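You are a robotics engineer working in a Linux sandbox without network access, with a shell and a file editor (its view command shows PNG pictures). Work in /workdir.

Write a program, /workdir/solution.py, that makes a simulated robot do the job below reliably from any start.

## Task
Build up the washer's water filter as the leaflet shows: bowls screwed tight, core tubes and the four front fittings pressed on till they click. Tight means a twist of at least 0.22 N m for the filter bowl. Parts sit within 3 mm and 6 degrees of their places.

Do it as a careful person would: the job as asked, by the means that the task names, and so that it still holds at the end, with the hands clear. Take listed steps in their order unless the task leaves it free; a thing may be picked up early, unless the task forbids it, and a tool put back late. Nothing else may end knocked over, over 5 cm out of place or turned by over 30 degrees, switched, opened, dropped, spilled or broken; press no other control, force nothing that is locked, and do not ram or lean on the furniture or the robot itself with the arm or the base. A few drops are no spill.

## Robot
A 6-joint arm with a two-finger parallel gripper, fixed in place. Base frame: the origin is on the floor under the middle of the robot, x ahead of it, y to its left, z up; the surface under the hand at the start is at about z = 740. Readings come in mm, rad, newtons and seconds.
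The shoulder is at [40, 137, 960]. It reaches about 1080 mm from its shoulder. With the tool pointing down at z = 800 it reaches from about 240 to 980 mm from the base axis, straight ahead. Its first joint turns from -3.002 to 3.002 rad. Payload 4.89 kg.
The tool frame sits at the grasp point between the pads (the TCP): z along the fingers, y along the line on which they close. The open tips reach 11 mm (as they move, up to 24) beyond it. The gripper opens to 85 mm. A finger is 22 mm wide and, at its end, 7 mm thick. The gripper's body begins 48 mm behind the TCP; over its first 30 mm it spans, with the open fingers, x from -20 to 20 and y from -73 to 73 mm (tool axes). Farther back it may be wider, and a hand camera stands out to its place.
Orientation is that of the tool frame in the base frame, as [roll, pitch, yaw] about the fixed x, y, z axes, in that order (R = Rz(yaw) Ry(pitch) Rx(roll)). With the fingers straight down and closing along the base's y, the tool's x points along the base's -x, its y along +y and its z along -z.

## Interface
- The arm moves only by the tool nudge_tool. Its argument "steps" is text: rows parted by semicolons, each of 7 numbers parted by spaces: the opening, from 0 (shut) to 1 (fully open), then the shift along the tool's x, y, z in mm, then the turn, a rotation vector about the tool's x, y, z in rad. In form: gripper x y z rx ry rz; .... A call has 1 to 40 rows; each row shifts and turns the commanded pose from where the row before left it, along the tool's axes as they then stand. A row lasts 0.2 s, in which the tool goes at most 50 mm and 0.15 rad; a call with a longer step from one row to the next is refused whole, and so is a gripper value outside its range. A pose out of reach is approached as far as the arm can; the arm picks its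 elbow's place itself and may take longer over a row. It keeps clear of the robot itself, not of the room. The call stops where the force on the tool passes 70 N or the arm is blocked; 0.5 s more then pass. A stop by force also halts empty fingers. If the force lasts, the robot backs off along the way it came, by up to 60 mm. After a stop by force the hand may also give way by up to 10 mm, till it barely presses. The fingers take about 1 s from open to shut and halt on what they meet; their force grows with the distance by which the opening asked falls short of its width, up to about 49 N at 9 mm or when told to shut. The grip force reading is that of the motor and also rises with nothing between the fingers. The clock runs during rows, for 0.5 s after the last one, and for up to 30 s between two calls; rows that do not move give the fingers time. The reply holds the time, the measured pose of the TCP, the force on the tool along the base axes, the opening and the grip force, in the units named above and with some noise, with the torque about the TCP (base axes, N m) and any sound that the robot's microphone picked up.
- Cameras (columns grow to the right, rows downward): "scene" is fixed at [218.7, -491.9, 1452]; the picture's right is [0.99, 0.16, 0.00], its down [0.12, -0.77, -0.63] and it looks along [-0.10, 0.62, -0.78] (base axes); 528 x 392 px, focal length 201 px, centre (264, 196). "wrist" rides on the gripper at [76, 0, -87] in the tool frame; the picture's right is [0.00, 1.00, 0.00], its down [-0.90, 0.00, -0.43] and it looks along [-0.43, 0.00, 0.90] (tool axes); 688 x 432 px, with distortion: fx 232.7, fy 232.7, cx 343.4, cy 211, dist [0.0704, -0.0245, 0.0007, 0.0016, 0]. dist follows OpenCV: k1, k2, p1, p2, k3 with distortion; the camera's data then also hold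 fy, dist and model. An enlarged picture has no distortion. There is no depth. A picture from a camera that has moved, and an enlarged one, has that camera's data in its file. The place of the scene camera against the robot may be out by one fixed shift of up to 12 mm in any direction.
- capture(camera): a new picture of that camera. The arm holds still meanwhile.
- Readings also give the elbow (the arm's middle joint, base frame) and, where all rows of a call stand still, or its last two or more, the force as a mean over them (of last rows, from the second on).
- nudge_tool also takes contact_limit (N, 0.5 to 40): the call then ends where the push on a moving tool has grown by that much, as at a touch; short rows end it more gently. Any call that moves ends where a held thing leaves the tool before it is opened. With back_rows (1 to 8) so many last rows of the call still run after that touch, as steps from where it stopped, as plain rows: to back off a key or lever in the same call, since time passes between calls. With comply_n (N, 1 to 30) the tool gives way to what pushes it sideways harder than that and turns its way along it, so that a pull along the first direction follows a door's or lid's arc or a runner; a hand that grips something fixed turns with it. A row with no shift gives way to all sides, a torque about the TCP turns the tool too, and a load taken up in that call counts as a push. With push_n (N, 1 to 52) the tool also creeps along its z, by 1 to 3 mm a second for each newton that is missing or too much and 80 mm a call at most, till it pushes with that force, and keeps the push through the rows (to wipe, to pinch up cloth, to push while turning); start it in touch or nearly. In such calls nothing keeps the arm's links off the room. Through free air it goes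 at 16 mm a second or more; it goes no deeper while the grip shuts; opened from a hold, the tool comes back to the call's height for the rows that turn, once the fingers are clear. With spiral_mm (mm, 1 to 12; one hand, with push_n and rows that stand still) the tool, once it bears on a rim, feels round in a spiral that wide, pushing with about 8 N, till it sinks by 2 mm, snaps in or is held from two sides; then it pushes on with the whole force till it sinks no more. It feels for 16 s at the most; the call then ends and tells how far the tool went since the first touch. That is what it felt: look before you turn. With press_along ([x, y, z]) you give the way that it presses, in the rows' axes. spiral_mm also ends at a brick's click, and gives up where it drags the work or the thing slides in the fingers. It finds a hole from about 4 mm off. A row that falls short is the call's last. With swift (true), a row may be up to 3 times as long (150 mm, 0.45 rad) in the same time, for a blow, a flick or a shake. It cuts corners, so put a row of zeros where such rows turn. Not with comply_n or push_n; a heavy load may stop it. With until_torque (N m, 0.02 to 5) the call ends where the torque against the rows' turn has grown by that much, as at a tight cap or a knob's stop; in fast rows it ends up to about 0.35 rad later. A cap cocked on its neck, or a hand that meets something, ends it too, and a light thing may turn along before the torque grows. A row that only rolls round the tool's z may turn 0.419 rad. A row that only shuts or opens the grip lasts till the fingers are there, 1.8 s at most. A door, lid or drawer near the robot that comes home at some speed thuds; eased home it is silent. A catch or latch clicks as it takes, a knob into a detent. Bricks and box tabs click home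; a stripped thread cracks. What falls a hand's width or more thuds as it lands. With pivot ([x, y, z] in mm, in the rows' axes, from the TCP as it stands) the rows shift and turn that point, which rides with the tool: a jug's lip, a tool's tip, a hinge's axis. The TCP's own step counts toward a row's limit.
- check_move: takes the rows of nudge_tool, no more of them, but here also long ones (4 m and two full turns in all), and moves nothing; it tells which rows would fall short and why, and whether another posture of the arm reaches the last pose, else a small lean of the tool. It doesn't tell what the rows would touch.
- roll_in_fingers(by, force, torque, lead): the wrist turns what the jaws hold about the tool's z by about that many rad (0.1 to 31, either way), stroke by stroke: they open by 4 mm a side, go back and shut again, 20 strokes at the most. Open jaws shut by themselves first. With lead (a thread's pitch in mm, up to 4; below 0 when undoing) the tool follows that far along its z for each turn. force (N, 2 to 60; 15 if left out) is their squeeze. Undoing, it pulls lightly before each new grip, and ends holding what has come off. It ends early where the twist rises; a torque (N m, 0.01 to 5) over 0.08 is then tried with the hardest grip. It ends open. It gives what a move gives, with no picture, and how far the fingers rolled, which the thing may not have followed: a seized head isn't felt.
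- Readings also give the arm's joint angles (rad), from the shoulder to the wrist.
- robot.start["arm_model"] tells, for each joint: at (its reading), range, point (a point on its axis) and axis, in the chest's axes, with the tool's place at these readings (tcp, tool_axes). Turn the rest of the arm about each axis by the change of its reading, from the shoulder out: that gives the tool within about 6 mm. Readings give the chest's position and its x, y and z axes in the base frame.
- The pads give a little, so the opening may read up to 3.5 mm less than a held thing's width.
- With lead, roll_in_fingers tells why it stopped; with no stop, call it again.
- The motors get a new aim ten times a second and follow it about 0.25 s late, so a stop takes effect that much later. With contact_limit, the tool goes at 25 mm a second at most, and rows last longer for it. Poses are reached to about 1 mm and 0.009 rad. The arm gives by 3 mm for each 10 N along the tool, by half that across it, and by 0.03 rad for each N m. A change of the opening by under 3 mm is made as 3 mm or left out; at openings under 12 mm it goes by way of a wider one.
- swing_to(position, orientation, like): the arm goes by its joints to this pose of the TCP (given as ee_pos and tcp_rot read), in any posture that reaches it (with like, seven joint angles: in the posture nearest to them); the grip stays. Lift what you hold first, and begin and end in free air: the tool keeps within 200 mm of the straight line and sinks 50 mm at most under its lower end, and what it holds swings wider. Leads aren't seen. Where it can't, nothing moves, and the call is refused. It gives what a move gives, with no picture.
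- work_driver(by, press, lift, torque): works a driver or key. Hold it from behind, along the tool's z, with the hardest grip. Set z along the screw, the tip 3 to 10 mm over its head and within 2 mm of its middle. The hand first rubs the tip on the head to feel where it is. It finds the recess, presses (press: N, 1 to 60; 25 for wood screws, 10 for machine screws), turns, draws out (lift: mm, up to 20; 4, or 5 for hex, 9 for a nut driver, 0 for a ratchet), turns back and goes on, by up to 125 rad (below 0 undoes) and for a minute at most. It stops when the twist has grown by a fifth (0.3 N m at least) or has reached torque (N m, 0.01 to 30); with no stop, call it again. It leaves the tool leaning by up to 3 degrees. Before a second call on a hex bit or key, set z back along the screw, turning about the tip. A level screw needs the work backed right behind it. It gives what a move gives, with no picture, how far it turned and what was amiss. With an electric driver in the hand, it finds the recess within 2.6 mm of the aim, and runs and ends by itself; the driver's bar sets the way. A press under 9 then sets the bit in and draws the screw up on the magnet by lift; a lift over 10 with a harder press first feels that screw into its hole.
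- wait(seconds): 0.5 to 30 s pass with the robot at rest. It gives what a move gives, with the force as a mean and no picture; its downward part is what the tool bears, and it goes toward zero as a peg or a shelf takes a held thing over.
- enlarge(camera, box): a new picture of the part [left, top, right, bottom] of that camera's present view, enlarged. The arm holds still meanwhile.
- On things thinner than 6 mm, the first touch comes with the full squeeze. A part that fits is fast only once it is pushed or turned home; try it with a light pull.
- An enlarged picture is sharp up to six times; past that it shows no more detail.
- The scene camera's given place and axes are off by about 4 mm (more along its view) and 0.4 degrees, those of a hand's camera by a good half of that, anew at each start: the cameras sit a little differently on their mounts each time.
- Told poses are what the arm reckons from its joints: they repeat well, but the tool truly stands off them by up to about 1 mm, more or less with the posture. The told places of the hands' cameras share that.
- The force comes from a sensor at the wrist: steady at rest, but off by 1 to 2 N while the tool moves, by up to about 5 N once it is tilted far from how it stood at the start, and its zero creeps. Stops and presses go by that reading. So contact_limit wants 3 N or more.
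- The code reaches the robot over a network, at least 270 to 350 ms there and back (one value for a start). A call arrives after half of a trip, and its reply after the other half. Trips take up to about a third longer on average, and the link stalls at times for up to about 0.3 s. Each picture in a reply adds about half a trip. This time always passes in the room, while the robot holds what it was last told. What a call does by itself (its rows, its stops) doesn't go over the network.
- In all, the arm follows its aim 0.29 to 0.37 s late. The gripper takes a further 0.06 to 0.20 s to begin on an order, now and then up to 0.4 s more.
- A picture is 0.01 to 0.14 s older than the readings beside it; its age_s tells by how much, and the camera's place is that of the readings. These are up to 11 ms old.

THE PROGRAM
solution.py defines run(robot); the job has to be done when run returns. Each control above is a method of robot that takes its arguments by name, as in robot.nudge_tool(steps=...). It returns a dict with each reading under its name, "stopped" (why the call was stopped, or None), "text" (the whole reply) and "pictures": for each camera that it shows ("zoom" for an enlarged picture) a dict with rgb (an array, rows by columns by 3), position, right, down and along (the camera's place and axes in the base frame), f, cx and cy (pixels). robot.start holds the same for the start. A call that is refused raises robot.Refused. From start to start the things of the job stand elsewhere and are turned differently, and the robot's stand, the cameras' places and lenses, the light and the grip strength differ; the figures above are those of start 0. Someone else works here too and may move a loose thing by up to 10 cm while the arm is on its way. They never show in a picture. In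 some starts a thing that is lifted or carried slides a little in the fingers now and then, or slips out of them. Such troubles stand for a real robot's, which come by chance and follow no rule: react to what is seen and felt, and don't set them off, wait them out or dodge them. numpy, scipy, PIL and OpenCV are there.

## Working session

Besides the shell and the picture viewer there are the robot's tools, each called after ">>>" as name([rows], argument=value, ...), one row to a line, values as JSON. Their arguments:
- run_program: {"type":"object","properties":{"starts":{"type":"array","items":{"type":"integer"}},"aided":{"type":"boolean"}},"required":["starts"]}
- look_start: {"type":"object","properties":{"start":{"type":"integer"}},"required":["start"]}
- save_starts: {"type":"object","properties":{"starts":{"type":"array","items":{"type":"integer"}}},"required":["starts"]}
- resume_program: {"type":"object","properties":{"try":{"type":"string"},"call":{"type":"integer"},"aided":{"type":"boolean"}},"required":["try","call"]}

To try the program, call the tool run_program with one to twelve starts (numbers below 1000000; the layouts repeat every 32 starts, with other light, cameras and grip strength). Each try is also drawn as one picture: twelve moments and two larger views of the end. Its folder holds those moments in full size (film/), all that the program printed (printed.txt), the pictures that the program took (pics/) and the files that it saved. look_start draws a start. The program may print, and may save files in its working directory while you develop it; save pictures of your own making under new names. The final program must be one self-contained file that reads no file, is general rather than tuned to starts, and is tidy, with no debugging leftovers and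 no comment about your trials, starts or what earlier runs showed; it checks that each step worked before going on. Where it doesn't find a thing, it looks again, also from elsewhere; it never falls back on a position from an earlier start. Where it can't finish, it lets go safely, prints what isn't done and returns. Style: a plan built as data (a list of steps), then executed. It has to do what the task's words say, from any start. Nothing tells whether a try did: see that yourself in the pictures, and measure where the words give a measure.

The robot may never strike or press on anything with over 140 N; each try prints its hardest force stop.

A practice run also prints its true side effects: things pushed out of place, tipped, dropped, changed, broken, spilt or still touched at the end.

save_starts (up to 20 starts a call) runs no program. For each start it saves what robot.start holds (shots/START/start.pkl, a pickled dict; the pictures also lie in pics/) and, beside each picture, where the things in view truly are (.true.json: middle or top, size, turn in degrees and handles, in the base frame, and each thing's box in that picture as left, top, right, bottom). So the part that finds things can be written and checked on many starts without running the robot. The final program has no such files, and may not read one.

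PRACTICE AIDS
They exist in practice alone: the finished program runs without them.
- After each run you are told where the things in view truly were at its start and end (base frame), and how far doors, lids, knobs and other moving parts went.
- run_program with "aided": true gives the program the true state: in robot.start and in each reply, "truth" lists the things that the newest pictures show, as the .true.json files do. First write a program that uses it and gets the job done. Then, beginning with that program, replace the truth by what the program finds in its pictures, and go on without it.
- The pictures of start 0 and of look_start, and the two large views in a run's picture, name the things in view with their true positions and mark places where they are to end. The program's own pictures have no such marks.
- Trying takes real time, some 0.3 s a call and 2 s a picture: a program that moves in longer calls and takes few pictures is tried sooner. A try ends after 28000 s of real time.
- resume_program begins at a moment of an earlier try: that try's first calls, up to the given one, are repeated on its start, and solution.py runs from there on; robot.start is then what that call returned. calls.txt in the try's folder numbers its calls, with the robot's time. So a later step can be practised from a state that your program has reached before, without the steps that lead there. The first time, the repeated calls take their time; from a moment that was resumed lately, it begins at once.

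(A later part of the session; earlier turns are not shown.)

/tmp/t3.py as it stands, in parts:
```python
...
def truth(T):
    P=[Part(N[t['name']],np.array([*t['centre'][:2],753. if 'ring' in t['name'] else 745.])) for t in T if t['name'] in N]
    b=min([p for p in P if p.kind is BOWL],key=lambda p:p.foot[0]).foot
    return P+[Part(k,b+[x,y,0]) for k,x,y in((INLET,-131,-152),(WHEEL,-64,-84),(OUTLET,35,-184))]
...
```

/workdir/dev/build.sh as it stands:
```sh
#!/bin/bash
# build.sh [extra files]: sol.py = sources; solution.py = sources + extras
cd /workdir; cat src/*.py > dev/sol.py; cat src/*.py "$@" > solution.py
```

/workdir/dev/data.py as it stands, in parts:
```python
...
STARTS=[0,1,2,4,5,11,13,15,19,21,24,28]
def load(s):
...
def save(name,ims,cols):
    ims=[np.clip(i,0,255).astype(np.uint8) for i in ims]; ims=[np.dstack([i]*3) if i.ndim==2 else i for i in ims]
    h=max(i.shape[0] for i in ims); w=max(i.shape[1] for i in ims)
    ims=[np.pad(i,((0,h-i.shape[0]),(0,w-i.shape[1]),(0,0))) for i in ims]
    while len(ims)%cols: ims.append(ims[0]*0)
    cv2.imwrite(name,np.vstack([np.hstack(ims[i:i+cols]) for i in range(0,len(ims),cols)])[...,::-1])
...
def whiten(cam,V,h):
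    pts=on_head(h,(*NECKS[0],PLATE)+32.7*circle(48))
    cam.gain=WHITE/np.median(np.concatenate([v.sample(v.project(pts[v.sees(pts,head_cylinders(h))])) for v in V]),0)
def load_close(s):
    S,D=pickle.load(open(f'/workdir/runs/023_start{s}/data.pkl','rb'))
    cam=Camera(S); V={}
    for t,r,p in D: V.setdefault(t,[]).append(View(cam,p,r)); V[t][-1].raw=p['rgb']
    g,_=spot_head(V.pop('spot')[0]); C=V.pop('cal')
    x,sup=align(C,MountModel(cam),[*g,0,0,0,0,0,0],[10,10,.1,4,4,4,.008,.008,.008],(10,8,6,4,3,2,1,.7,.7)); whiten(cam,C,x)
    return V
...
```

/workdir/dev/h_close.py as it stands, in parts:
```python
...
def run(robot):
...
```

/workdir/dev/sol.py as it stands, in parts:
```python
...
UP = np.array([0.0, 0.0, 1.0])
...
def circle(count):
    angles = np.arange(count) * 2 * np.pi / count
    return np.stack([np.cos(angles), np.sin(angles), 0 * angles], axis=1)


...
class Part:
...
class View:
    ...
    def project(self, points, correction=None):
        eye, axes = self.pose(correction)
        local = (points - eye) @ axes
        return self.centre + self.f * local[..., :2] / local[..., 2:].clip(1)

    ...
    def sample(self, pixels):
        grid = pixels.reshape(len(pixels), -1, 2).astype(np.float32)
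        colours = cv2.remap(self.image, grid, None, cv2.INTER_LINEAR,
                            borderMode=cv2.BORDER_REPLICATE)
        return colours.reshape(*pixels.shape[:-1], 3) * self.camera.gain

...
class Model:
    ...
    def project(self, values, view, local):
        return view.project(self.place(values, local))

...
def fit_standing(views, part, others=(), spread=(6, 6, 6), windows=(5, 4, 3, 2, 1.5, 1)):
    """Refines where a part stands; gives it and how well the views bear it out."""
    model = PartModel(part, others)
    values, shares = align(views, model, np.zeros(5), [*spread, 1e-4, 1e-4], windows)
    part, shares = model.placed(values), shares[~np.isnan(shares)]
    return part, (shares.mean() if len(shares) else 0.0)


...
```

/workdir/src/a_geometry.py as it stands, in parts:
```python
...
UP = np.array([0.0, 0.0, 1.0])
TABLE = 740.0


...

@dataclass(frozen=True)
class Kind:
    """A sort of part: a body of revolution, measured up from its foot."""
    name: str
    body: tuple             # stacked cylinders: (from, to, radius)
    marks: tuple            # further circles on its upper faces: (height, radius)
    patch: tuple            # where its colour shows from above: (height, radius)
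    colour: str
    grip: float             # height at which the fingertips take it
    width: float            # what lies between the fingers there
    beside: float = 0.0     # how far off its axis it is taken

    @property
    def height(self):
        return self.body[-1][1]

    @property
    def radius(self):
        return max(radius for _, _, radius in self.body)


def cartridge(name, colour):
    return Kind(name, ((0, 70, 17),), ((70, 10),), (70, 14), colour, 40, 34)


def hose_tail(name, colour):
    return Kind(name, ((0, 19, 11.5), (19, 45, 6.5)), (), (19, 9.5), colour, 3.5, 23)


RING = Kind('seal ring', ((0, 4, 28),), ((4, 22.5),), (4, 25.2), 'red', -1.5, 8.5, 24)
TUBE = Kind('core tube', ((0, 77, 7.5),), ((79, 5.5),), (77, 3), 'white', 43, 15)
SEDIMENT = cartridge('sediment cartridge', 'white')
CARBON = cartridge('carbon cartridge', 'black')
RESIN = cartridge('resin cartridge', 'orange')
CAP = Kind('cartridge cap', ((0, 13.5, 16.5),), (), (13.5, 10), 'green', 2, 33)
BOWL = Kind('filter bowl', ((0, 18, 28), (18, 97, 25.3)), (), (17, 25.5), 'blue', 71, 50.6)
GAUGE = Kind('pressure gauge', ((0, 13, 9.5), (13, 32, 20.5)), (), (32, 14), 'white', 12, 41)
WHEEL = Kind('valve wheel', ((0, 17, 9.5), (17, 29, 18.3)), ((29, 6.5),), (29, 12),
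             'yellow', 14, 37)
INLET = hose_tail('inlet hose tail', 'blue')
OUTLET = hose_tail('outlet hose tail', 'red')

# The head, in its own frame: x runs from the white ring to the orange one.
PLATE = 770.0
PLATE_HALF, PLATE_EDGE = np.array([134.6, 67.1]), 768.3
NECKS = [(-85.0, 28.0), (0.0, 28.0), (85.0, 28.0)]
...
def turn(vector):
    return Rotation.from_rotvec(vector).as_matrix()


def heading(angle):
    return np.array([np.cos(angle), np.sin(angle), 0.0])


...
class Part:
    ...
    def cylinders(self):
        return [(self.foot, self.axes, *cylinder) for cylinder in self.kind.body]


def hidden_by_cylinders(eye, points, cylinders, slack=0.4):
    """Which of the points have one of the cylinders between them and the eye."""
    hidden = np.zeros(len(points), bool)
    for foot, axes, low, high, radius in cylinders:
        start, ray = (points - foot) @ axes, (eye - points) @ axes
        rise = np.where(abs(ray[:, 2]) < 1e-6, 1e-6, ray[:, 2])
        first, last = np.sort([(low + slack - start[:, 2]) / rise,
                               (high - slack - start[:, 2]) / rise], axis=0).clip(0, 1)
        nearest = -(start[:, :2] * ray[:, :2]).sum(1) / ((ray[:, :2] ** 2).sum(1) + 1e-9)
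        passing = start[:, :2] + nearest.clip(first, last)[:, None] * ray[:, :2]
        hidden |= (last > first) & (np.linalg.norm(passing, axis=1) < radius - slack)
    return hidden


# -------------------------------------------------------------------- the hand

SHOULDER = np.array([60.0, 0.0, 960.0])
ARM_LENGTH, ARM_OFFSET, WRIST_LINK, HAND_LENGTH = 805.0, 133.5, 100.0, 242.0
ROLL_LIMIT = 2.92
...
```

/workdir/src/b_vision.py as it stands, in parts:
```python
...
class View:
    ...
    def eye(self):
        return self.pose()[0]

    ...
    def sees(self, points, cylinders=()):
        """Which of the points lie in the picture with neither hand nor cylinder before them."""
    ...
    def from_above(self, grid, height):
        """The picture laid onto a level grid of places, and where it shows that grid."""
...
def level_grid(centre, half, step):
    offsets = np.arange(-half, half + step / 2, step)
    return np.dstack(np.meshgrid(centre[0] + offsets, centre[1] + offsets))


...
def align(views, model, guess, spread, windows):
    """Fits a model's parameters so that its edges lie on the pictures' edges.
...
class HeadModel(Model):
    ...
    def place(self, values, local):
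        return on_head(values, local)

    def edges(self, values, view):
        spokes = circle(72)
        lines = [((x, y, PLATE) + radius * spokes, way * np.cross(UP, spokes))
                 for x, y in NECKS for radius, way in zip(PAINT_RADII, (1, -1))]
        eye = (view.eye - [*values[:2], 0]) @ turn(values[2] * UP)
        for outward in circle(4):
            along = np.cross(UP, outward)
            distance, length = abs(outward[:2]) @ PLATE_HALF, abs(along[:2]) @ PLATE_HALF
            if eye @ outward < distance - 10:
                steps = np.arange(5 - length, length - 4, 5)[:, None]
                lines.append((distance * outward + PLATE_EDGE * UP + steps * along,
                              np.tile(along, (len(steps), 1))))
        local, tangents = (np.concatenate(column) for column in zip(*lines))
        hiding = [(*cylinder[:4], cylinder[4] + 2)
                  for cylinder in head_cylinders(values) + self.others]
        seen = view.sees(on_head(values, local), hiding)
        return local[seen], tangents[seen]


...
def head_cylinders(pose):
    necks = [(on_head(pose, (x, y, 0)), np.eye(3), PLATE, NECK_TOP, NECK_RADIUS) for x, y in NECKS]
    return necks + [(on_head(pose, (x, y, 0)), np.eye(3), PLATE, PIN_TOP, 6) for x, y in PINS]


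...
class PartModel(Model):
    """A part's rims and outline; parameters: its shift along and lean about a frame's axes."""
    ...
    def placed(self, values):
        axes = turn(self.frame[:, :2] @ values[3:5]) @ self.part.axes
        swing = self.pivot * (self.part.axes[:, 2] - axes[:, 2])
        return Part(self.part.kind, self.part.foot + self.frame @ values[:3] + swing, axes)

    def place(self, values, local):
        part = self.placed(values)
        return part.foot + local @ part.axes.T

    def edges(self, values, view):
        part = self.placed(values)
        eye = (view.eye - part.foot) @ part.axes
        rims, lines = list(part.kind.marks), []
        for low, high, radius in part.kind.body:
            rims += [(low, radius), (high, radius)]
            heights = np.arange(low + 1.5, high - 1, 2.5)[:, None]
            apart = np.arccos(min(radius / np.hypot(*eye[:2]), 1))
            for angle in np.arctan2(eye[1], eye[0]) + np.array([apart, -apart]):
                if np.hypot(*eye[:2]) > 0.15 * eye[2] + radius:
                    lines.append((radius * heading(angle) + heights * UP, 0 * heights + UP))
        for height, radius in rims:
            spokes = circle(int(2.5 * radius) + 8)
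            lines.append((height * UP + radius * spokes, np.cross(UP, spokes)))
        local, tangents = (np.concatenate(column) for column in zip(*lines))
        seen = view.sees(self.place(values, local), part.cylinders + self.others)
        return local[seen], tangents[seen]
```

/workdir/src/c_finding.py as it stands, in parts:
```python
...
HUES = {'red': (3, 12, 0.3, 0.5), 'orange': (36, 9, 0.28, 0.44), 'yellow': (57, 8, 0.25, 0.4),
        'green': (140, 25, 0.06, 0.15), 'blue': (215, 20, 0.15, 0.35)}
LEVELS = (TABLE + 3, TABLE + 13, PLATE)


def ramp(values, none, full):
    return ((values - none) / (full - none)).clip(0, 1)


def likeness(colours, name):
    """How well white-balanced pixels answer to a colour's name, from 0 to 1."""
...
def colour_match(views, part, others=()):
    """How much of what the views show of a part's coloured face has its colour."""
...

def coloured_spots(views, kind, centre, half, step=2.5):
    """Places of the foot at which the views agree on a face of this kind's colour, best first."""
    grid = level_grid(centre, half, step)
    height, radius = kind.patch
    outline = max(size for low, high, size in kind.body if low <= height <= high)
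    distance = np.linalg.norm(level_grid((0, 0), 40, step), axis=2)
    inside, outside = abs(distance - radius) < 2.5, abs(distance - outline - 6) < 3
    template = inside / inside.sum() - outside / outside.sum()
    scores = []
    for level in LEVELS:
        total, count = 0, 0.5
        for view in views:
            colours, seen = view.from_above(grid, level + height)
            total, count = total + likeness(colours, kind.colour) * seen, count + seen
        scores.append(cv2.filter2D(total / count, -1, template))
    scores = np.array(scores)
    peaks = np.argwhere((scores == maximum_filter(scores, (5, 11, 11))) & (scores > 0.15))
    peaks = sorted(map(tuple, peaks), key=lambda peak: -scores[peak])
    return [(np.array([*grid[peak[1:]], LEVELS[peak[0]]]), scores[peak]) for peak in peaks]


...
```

View /tmp/m.png

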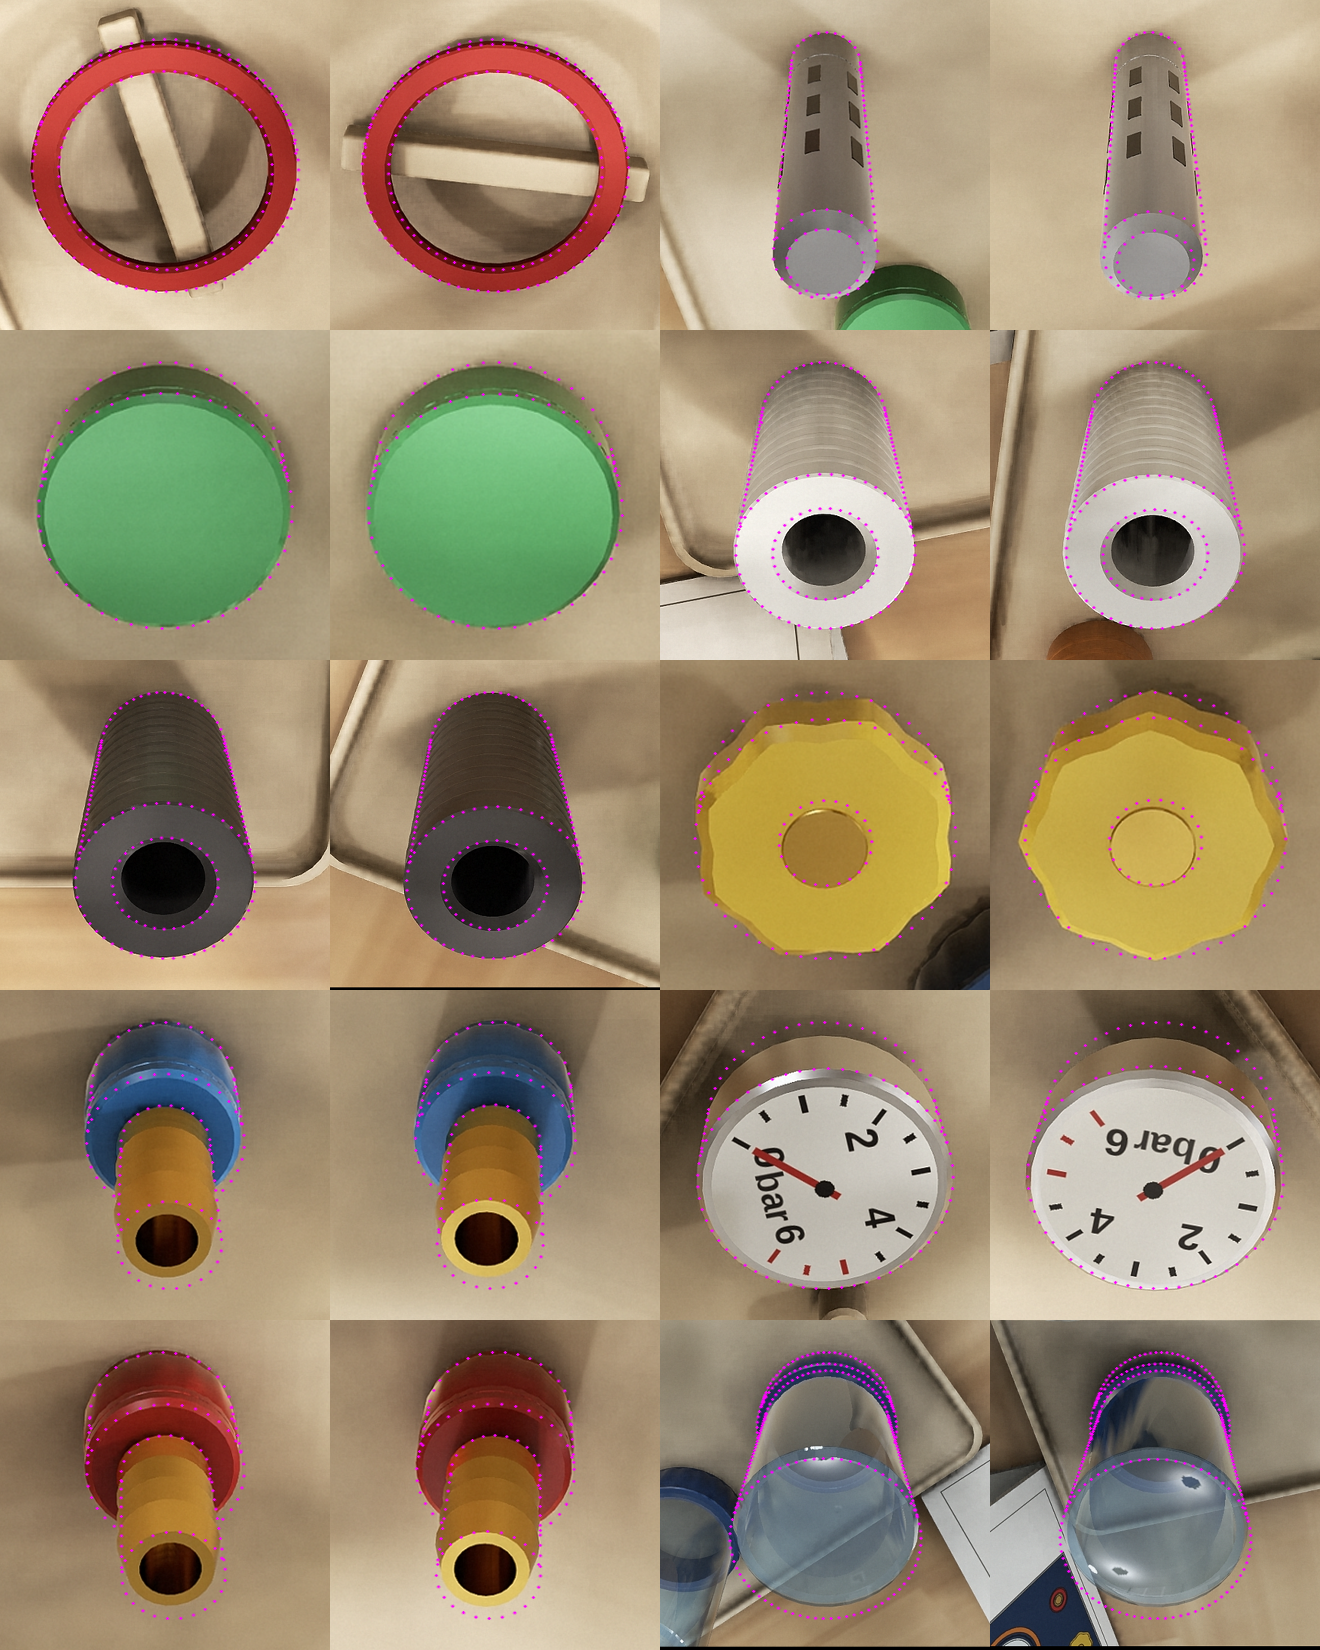

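```bash
cd /workdir && cat > /tmp/t6.py <<'E'
import sys; sys.path.insert(0,'dev')
from data import *
from scipy.ndimage import gaussian_filter
M={}
for s in (0,21):
    V=load_close(s)
    for (n,x,y,z),vs in V.items():
        k=KN[n]
        p,sup=fit_standing(vs,Part(k,np.array([x,y,z],float)),spread=(3,3,3),windows=(3,2,1.5,1,.7))
        if sup<.4: continue
        hs=np.arange(-3,k.height+5,.25); rs=np.arange(1.5,k.radius+3,.1); sp=circle(48)
        pts=np.array([*p.foot[:2],z])+hs[:,None,None,None]*UP+rs[None,:,None,None]*sp
        tot=0
        for v in vs:
            c=v.sample(v.project(pts.reshape(len(hs),-1,3))).reshape(len(hs),len(rs),48,3)
            g=np.linalg.norm(np.gradient(c,axis=1),axis=3); g=g/(g+2.5)
            tot=tot+g.mean(2)/3
        M.setdefault(n,[]).append(tot); M[n+'_']=(hs,rs)
ims=[]
for n,v in M.items():
    if n[-1]=='_': continue
    hs,rs=M[n+'_']; m=gaussian_filter(np.mean(v,0),1)
    pk=np.argwhere(m==maximum_filter(m,(9,7))); pk=sorted(map(tuple,pk),key=lambda q:-m[q])[:7]
    print(n,[(float(hs[a]),round(float(rs[b]),1),round(float(m[a,b]),2)) for a,b in pk])
E
python /tmp/t6.py
```

```text
seal ring [(3.0, 28.0, 0.84), (1.25, 22.0, 0.81), (4.75, 22.6, 0.65), (-1.25, 4.2, 0.43), (-3.0, 26.5, 0.4), (2.5, 5.5, 0.39), (-2.0, 6.8, 0.35)]
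core tube [(76.75, 7.5, 0.63), (78.75, 5.5, 0.55), (0.25, 7.6, 0.5), (28.25, 7.7, 0.46), (3.0, 8.5, 0.46), (57.75, 7.6, 0.46), (12.25, 7.3, 0.46)]
cartridge cap [(12.0, 16.5, 0.77), (13.75, 15.7, 0.69), (7.0, 18.5, 0.55), (0.25, 16.6, 0.45), (-1.25, 13.2, 0.28), (-2.0, 12.2, 0.27), (2.25, 12.1, 0.22)]
sediment cartridge [(67.75, 8.0, 0.79), (69.25, 17.2, 0.71), (70.75, 9.5, 0.51), (62.0, 5.2, 0.46), (72.0, 5.5, 0.44), (55.25, 1.5, 0.43), (-0.5, 17.0, 0.41)]
carbon cartridge [(69.5, 16.9, 0.63), (67.75, 8.0, 0.58), (70.5, 9.5, 0.49), (-0.5, 17.0, 0.46), (65.25, 19.9, 0.38), (21.75, 17.4, 0.37), (52.5, 17.9, 0.37)]
valve wheel [(29.0, 6.0, 0.77), (25.75, 18.2, 0.52), (29.5, 16.6, 0.46), (16.75, 1.5, 0.38), (18.25, 18.5, 0.38), (7.0, 15.6, 0.33), (11.5, 1.5, 0.31)]
inlet hose tail [(44.25, 3.9, 0.72), (44.25, 5.6, 0.64), (17.25, 11.5, 0.63), (45.75, 4.7, 0.59), (19.25, 10.8, 0.57), (26.5, 6.9, 0.56), (21.5, 7.2, 0.55)]
pressure gauge [(32.0, 1.5, 0.71), (31.75, 19.6, 0.66), (30.5, 20.3, 0.66), (33.25, 18.7, 0.6), (31.75, 18.0, 0.51), (15.75, 19.9, 0.43), (18.25, 20.7, 0.42)]
outlet hose tail [(44.25, 3.9, 0.75), (44.25, 5.6, 0.67), (17.5, 11.5, 0.61), (46.0, 4.7, 0.59), (19.25, 10.8, 0.56), (42.75, 4.8, 0.56), (27.0, 7.0, 0.53)]
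resin cartridge [(67.5, 8.0, 0.86), (69.0, 17.2, 0.69), (69.5, 10.1, 0.58), (0.5, 17.4, 0.41), (55.0, 1.5, 0.39), (52.25, 17.8, 0.38), (56.0, 2.1, 0.37)]
filter bowl [(91.25, 25.6, 0.68), (94.5, 24.0, 0.65), (25.5, 24.7, 0.51), (19.0, 28.0, 0.5), (18.0, 22.9, 0.49), (91.5, 22.2, 0.46), (97.0, 21.9, 0.46)]
```

```bash
cd /workdir && python - <<'E'
p='src/a_geometry.py'; s=open(p).read()
a=s.index('@dataclass(frozen=True)\nclass Kind'); b=s.index('# The head, in its own frame')
s=s[:a]+'''@dataclass(frozen=True)
class Kind:
    """A sort of part: a body of revolution, measured up from its foot."""
    name: str
    body: tuple             # stacked cylinders: (from, to, radius)
    marks: tuple            # further circles on its upper face: (height, radius)
    patch: tuple            # where its colour shows from above: (height, radius)
    colour: str
    grip: tuple             # the stretch that the pads cover: (from, to)
    width: float            # what lies between the pads there
    beside: float = 0.0     # how far off its axis it is taken

    @property
    def height(self):
        return max(self.body[-1][1], *(height for height, _ in self.marks))

    @property
    def radius(self):
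        return max(radius for _, _, radius in self.body)


def cartridge(name, colour):
    return Kind(name, ((0, 69.5, 17),), ((67.8, 8), (70, 9.8)), (69.5, 14), colour, (40, 70), 34)


def hose_tail(name, colour):
    return Kind(name, ((0, 17.5, 11.5), (19, 41, 6.7)), ((44.3, 5.6), (44.3, 3.9)), (17.5, 9.5),
                colour, (3.5, 17.5), 23)


RING = Kind('seal ring', ((1, 3, 28),), ((2, 21.8),), (3, 25.2), 'red', (-1, 4), 8.5, 24)
TUBE = Kind('core tube', ((0, 77, 7.5),), ((79, 5.5),), (77, 3), 'white', (43, 77), 15)
SEDIMENT = cartridge('sediment cartridge', 'white')
CARBON = cartridge('carbon cartridge', 'black')
RESIN = cartridge('resin cartridge', 'orange')
CAP = Kind('cartridge cap', ((0, 12, 16.5),), ((13.7, 15.6),), (12, 10), 'green', (2, 12), 33)
BOWL = Kind('filter bowl', ((0, 19, 28), (19, 91.5, 25.5)), ((94.5, 24), (97, 21.9)), (17, 25.5),
            'blue', (68, 92), 50.6)
GAUGE = Kind('pressure gauge', ((0, 18, 9.5), (18, 30.5, 20.4)), ((32, 19.5), (32, 1.5)),
             (30.5, 14), 'white', (16, 31), 41)
WHEEL = Kind('shut-off wheel', ((0, 17, 9.5), (17, 27, 18.2)), ((29, 6),), (27, 12), 'yellow',
             (14, 28), 37)
INLET = hose_tail('inlet hose tail', 'blue')
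OUTLET = hose_tail('outlet hose tail', 'red')

'''+s[b:]
s=s.replace("TABLE = 740.0\n","TABLE, TRAY, RAIL, PLATE = 740.0, 745.0, 753.0, 770.0\n").replace("PLATE = 770.0\nPLATE_HALF","PLATE_HALF")
s=s.replace('''        return [(self.foot, self.axes, *cylinder) for cylinder in self.kind.body]
''','''        return [(self.foot, self.axes, *cylinder) for cylinder in self.kind.body]

    @property
    def lean(self):
        return np.arccos(min(self.axes[2, 2], 1))

    def surroundings(self, margin):
        rim = (self.kind.radius + margin) * circle(8)
        local = np.concatenate([rim - margin * UP, rim + self.kind.height * UP])
        return self.foot + local @ self.axes.T

    def moved(self, place, axes):
        return Part(self.kind, place + axes @ self.foot, axes @ self.axes)

    def relative_to(self, place, axes):
        return self.moved(-place @ axes, axes.T)

    def overlaps(self, other):
        apart = np.linalg.norm(self.foot[:2] - other.foot[:2])
        return apart < 0.7 * (self.kind.radius + other.kind.radius)
''')
open(p,'w').write(s)
p='src/b_vision.py'; s=open(p).read()
a=s.index("        rims, lines = list(part.kind.marks), []")
s=s[:a]+'''        lines = []
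        for low, high, radius in part.kind.body:
            lines += [rim_line(low, radius), rim_line(high, radius)]
            heights = np.arange(low + 1.5, high - 1, 2.5)[:, None]
            apart = np.arccos(min(radius / np.hypot(*eye[:2]), 1))
            if np.hypot(*eye[:2]) > 0.15 * eye[2] + radius:
                lines += [(radius * heading(angle) + heights * UP, 0 * heights + UP)
                          for angle in np.arctan2(eye[1], eye[0]) + np.array([apart, -apart])]
        local, tangents = (np.concatenate(column) for column in zip(*lines))
        facing = ~hidden_by_cylinders(view.eye, self.place(values, local), part.cylinders)
        lines = [(local[facing], tangents[facing])]
        lines += [rim_line(*mark) for mark in part.kind.marks if eye[2] > part.kind.height]
        local, tangents = (np.concatenate(column) for column in zip(*lines))
        seen = view.sees(self.place(values, local), self.others)
        return local[seen], tangents[seen]


def rim_line(height, radius):
    spokes = circle(int(2.5 * radius) + 8)
    return height * UP + radius * spokes, np.cross(UP, spokes)
'''
open(p,'w').write(s)

p='src/c_finding.py'; s=open(p).read()
s=s.replace("""'blue': (215, 20, 0.15, 0.35)}
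LEVELS = (TABLE + 3, TABLE + 13, PLATE)""","""'blue': (215, 20, 0.15, 0.35),
        'wood': (36, 14, 0.06, 0.12)}""")
a=s.index("def coloured_spots")
s=s[:a]+'''def coloured_spots(views, kind, grid):
    """Parts, with scores, wherever the views agree on a face of this kind's colour and size."""
    height, radius = kind.patch
    outline = max(size for low, high, size in kind.body if low <= height <= high)
    distance = np.linalg.norm(level_grid((0, 0), 40, GRID_STEP), axis=2)
    inside, outside = abs(distance - radius) < 2.5, abs(distance - outline - 6) < 3
    template = inside / inside.sum() - outside / outside.sum()
    spots = []
    for level in (RAIL if kind is RING else TRAY, TABLE, PLATE):
        total, count = 0, 0.5
        for view in views:
            colours, seen = view.from_above(grid, level + height)
            total, count = total + likeness(colours, kind.colour) * seen, count + seen
        scores = cv2.filter2D(total / count, -1, template) * (count > 2)
        peaks = map(tuple, np.argwhere((scores == maximum_filter(scores, 11)) & (scores > 0.15)))
        spots += [(Part(kind, np.array([*grid[peak], level])), scores[peak]) for peak in peaks]
    return sorted(spots, key=lambda spot: -spot[1])


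def fit_part(views, part, others, spread, windows, **frame):
    """Refines a part's pose; gives the part and how well the views bear it out."""
    model = PartModel(part, others, **frame)
    values, shares = align(views, model, np.zeros(5), spread, windows)
    shares = shares[~np.isnan(shares)]
    return model.placed(values), (shares.mean() if len(shares) else np.nan)


def find_parts(views, wanted, grid, head, mounted):
    """The likeliest standing parts in the views, as many of each kind as are wanted."""
    hiding = head_cylinders(head) + [cylinder for part in mounted for cylinder in part.cylinders]
    candidates = []
    for kind in dict.fromkeys(wanted):
        spots = [spot for spot in coloured_spots(views, kind, grid)
                 if can_stand(spot[0], head) and not any(map(spot[0].overlaps, mounted))]
        for spot, contrast in spots[:16 + 4 * wanted.count(kind)]:
            top = np.array([spot.foot + kind.height * UP])
            near = sorted((view for view in views if view.sees(top, hiding)[0]),
                          key=lambda view: np.linalg.norm(view.eye - spot.foot))[:5]
            if len(near) >= 2:
                part, share = fit_part(near, spot, hiding, (5, 5, 2, *RIGID), (5, 3, 2, 1.5, 1))
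                merit = share ** 2 * np.sqrt(contrast * colour_match(near, part, hiding))
                candidates.append((merit * len(near) / (len(near) + 1), part))
    found = []
    for merit, part in sorted((pair for pair in candidates if pair[0] > LEAST_MERIT),
                              key=lambda pair: -pair[0]):
        missing = wanted.count(part.kind) - sum(other.kind is part.kind for other in found)
        if missing and not any(map(part.overlaps, found)):
            found.append(part)
    return found


def can_stand(part, head):
    """Whether something lies under a part's foot: the plate at its height, else the table."""
    local = (part.foot - [*head[:2], 0]) @ turn(head[2] * UP)
    return (abs(local[:2]) < PLATE_HALF).all() == (part.foot[2] == PLATE)


def bare_places(views, grid):
    """Places on the table with nothing but plain wood for a hand's width around."""
    busy, count = False, 0
    for view in views:
        colours, seen = view.from_above(grid, TABLE)
        steps = cv2.morphologyEx(colours, cv2.MORPH_GRADIENT, np.ones((3, 3))).max(2)
        inner = cv2.erode(seen.astype(np.uint8), np.ones((15, 15))) > 0
        busy = busy | inner & ((steps > 40) | (likeness(colours, 'wood') < 0.2))
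        count = count + inner
    room = cv2.distanceTransform((~busy & (count > 0)).astype(np.uint8), cv2.DIST_L2, 3)
    return grid[room * GRID_STEP > 55]


def rail_direction(view, ring):
    """The yaw of the rail under a ring: the way that the edges inside the ring run."""
    grid = level_grid(ring.foot, 18, 0.5)
    grey = view.from_above(grid, ring.foot[2])[0].mean(2)
    down_y, along_x = np.gradient(grey)
    inside = np.linalg.norm(grid - ring.foot[:2], axis=2) < 16
    return np.angle(((along_x + 1j * down_y)[inside] ** 2).sum()) / 2 + np.pi / 2
'''
s=s.replace("\n\ndef ramp(","GRID_STEP = 2.5\nLEAST_MERIT = 0.08\nRIGID = (1e-4, 1e-4)\n\n\ndef ramp(",1)
open(p,'w').write(s)
E
dev/build.sh; cat > /tmp/t7.py <<'E'
import sys; sys.path.insert(0,'dev'); sys.path.insert(0,'/tmp')
from data import *
from t3 import truth
WANT=[RING,TUBE,CAP,BOWL]*3+[SEDIMENT,CARBON,RESIN,GAUGE,WHEEL,INLET,OUTLET]
def one(s):
    cam,V,h,T=load(s); whiten(cam,V['cal'],h)
    P=truth(T); W=V['survey']+V['spot']; t=time.time(); grid=level_grid(h,540,GRID_STEP)
    F=find_parts(W,WANT,grid,h,[])
    E=[min([p.foot-q.foot for q in P if q.kind is p.kind]+[np.ones(3)*99],key=np.linalg.norm) for p in F]
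    B=bare_places(W,grid)
    rails=[round(np.degrees(rail_direction(min([v for v in W if v.sees(p.foot[None])[0]],key=lambda v:np.linalg.norm(v.eye-p.foot)),p))) for p in F if p.kind is RING]
    print(s,len(F),round(time.time()-t),[(p.kind.name,p.foot.round(),e.round(1)) for p,e in zip(F,E) if np.linalg.norm(e)>3 and p.kind is not GAUGE],[p.foot.round(1) for p in F if p.kind is GAUGE],len(B),rails,flush=True)
    tot=0;n=1e-3
    for v in W: c,m=v.from_above(grid,TABLE); tot=tot+c*m[...,None]; n=n+m[...,None]
    im=tot/n; ij=((B-grid[0,0])/GRID_STEP).round().astype(int); im[ij[:,1],ij[:,0],1]+=50
    for p in F: cv2.circle(im,tuple(int(x) for x in (p.foot[:2]-grid[0,0])/GRID_STEP),int(p.kind.radius/GRID_STEP),(255,0,255),1)
    return im[::-1][40:-40,40:-40]
if __name__=='__main__':
    from multiprocessing import Pool
    cv2.setNumThreads(1)
    save('/tmp/m.png',Pool(2).map(one,STARTS),4)
E
OMP_NUM_THREADS=1 python /tmp/t7.py
```

```text
2 19 12 [] [array([879. , -62.7, 744.4])] 13099 [44, 45, 45]
0 19 14 [] [array([837.4, -50.1, 745.3])] 13117 [45, 45, 45]
4 16 12 [] [array([ 879.8, -148.5,  741.1])] 14829 [44, 45, 44]
1 19 13 [] [array([896. ,  71. , 743.9])] 19340 [45, 46, 46]
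5 19 12 [] [array([854.3, -19.3, 739.4])] 21172 [46, 46, 45]
13 19 13 [] [array([894.2,  17.2, 744.4])] 19879 [45, 45, 45]
11 19 13 [] [array([893.9,  51.5, 742.9])] 19691 [46, 45, 45]
15 18 13 [] [array([857. ,  -1.6, 744. ])] 15584 [46, 44, 45]
19 18 13 [] [array([890.5, -88.4, 740.9])] 14450 [46, 45, 46]
24 17 13 [] [array([ 828. , -121.2,  739.3])] 12975 [45, 45, 45]
21 18 13 [] [array([782.1,  -7.1, 742.6])] 12617 [45, 45, 45]
28 18 12 [] [array([922.8,  -4.7, 744.5])] 17403 [46, 45, 46]
```

View /tmp/m.png

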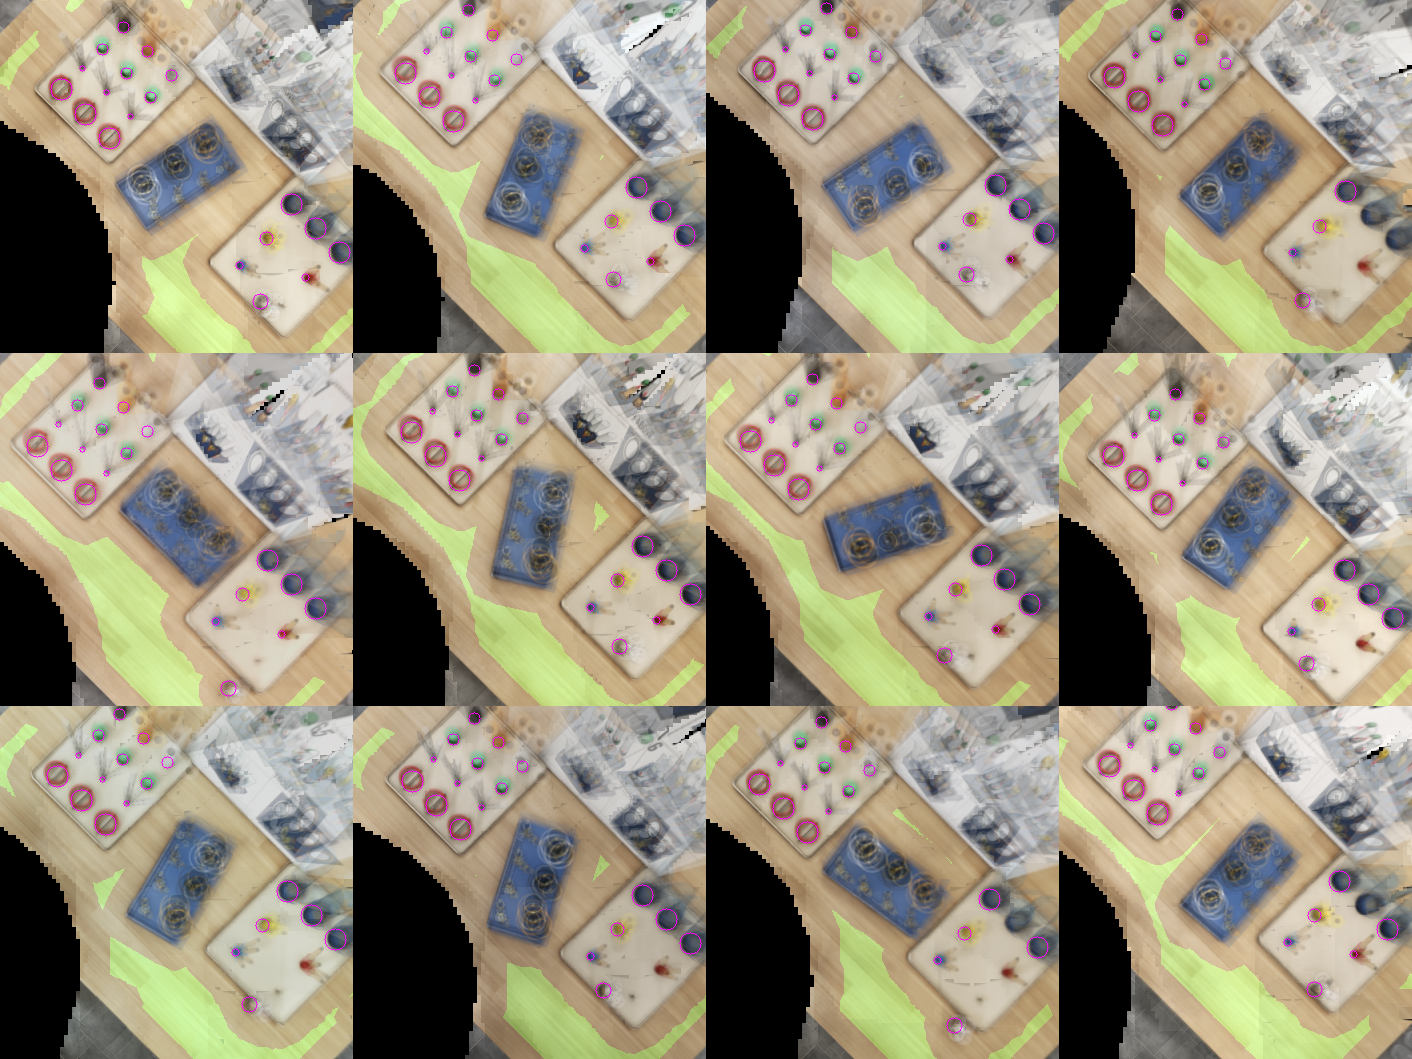

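```bash
cd /workdir && cat > /tmp/t8.py <<'E'
import sys; sys.path.insert(0,'dev'); sys.path.insert(0,'/tmp')
from data import *
from t3 import truth
import dataclasses
for s in (4,15,24,28):
    cam,V,h,T=load(s); whiten(cam,V['cal'],h)
    P=truth(T); W=V['survey']+V['spot']; grid=level_grid(h,540,GRID_STEP)
    for k0,patches in ((OUTLET,[(17.5,9.5),(8,8),(4,8)]),(BOWL,[(17,25.5),(8,25)]),(SEDIMENT,[(69.5,14)])):
      for pa in patches:
        k=dataclasses.replace(k0,patch=pa); S=[sp for sp in coloured_spots(W,k,grid) if can_stand(sp[0],h)]; o=[]
        for q in P:
            if q.kind is k0:
                c=[(i,sp) for i,sp in enumerate(S) if np.linalg.norm(sp[0].foot-q.foot)<20][:1]
                for i,(spot,con) in c:
                    near=sorted((v for v in W if v.sees(np.array([spot.foot+k.height*UP]))[0]),key=lambda v:np.linalg.norm(v.eye-spot.foot))[:5]
                    p,sh=fit_part(near,spot,[],(5,5,2,*RIGID),(5,3,2,1.5,1))
                    o.append((i,len(near),(spot.foot-q.foot).round(),(p.foot-q.foot).round(),np.array([con,sh,colour_match(near,p)])))
        print(s,k.name[:6],pa,*[' '.join(map(str,x))+' |' for x in o])
E
python /tmp/t8.py
```

```text
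4 outlet (17.5, 9.5) 0 4 [-4.  0. -5.] [-1.  0. -5.] [0.55 0.35 0.79] |
4 outlet (8, 8) 0 4 [ 3. -2. -5.] [ 2. -2.  0.] [0.73 0.7  0.88] |
4 outlet (4, 8) 0 4 [ 3. -2.  0.] [ 2. -2.  1.] [0.73 0.7  0.95] |
4 filter (17, 25.5) 2 2 [ 1. -1. -5.] [ 2. -1. -0.] [0.27 0.64 0.45] | 1 1 [ 1. -1. -5.] [ 3. -2. -5.] [0.27 0.41 0.29] | 0 2 [-3. -4. -5.] [-1. -2. -6.] [0.3  0.29 0.37] |
4 filter (8, 25) 2 2 [ 6. -1. -5.] [ 2. -1. -0.] [0.34 0.64 0.49] | 5 1 [ 6.  1. -5.] [ 6. -0. -5.] [0.32 0.43 0.3 ] | 0 2 [ 5. -1. -5.] [ 1. -2.  0.] [0.38 0.58 0.46] |
4 sedime (69.5, 14) 0 5 [ 1. -3.  0.] [ 1. -1. -0.] [0.75 0.64 1.  ] |
15 outlet (17.5, 9.5) 0 3 [-6.  5. -5.] [-5.  5. -4.] [0.53 0.33 0.7 ] |
15 outlet (8, 8) 0 3 [ 1.  2. -5.] [ 0.  2. -0.] [0.7  0.7  0.83] |
15 outlet (4, 8) 0 3 [-1.  2.  0.] [0. 2. 0.] [0.7  0.71 0.9 ] |
15 filter (17, 25.5) 2 3 [-1.  1.  0.] [ 0.  2. -0.] [0.34 0.66 0.53] | 0 3 [-1.  1.  0.] [-1.  2.  0.] [0.41 0.57 0.68] | 1 2 [-1.  3.  0.] [-1.  2.  1.] [0.39 0.64 0.78] |
15 filter (8, 25) 0 3 [1. 3. 0.] [ 0.  2. -0.] [0.36 0.66 0.45] | 7 3 [1. 3. 0.] [-1.  2.  0.] [0.29 0.57 0.48] | 2 2 [1. 3. 0.] [-1.  2.  1.] [0.33 0.65 0.62] |
15 sedime (69.5, 14) 0 4 [-4. -1.  0.] [-2.  0.  1.] [0.75 0.68 1.  ] |
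24 outlet (17.5, 9.5) 0 3 [-5.  2. -5.] [-4.  3. -5.] [0.54 0.34 0.7 ] |
24 outlet (8, 8) 0 3 [-0. -0. -5.] [ 0.  1. -0.] [0.76 0.63 0.77] |
24 outlet (4, 8) 0 3 [-0. -0.  0.] [0. 1. 1.] [0.77 0.65 0.87] |
24 filter (17, 25.5) 0 2 [-3.  1. -5.] [-2.  1. -3.] [0.32 0.39 0.45] | 4 2 [-3. -2.  0.] [-1.  0.  1.] [0.27 0.57 0.4 ] | 1 3 [-0.  1.  0.] [-0.  0.  0.] [0.29 0.58 0.54] |
24 filter (8, 25) 0 2 [-0.  1.  0.] [-1.  1.  0.] [0.43 0.62 0.49] | 8 2 [-0.  1.  0.] [-1.  0.  1.] [0.27 0.57 0.37] | 4 3 [-0.  1.  0.] [-0.  0.  0.] [0.3  0.58 0.47] |
24 sedime (69.5, 14) 0 5 [-2. -1.  0.] [-0.  0.  0.] [0.71 0.73 1.  ] |
28 outlet (17.5, 9.5) 0 3 [-4. -1. -5.] [ 0. -1. -7.] [0.53 0.43 0.78] |
28 outlet (8, 8) 0 3 [ 1. -1. -5.] [ 1. -1.  1.] [0.73 0.75 0.83] |
28 outlet (4, 8) 0 3 [ 1. -1.  0.] [ 1. -1.  1.] [0.74 0.74 0.94] |Traceback (most recent call last):
  File "/tmp/t8.py", line 17, in <module>
    o.append((i,len(near),(spot.foot-q.foot).round(),(p.foot-q.foot).round(),np.array([con,sh,colour_match(near,p)])))
                                                                                              ~~~~~~~~~~~~^^^^^^^^
  File "/workdir/dev/sol.py", line 522, in colour_match
    pixels = np.concatenate([view.sample(view.project(points))[view.sees(points, others)]
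                             for view in views])
ValueError: need at least one array to concatenate
```

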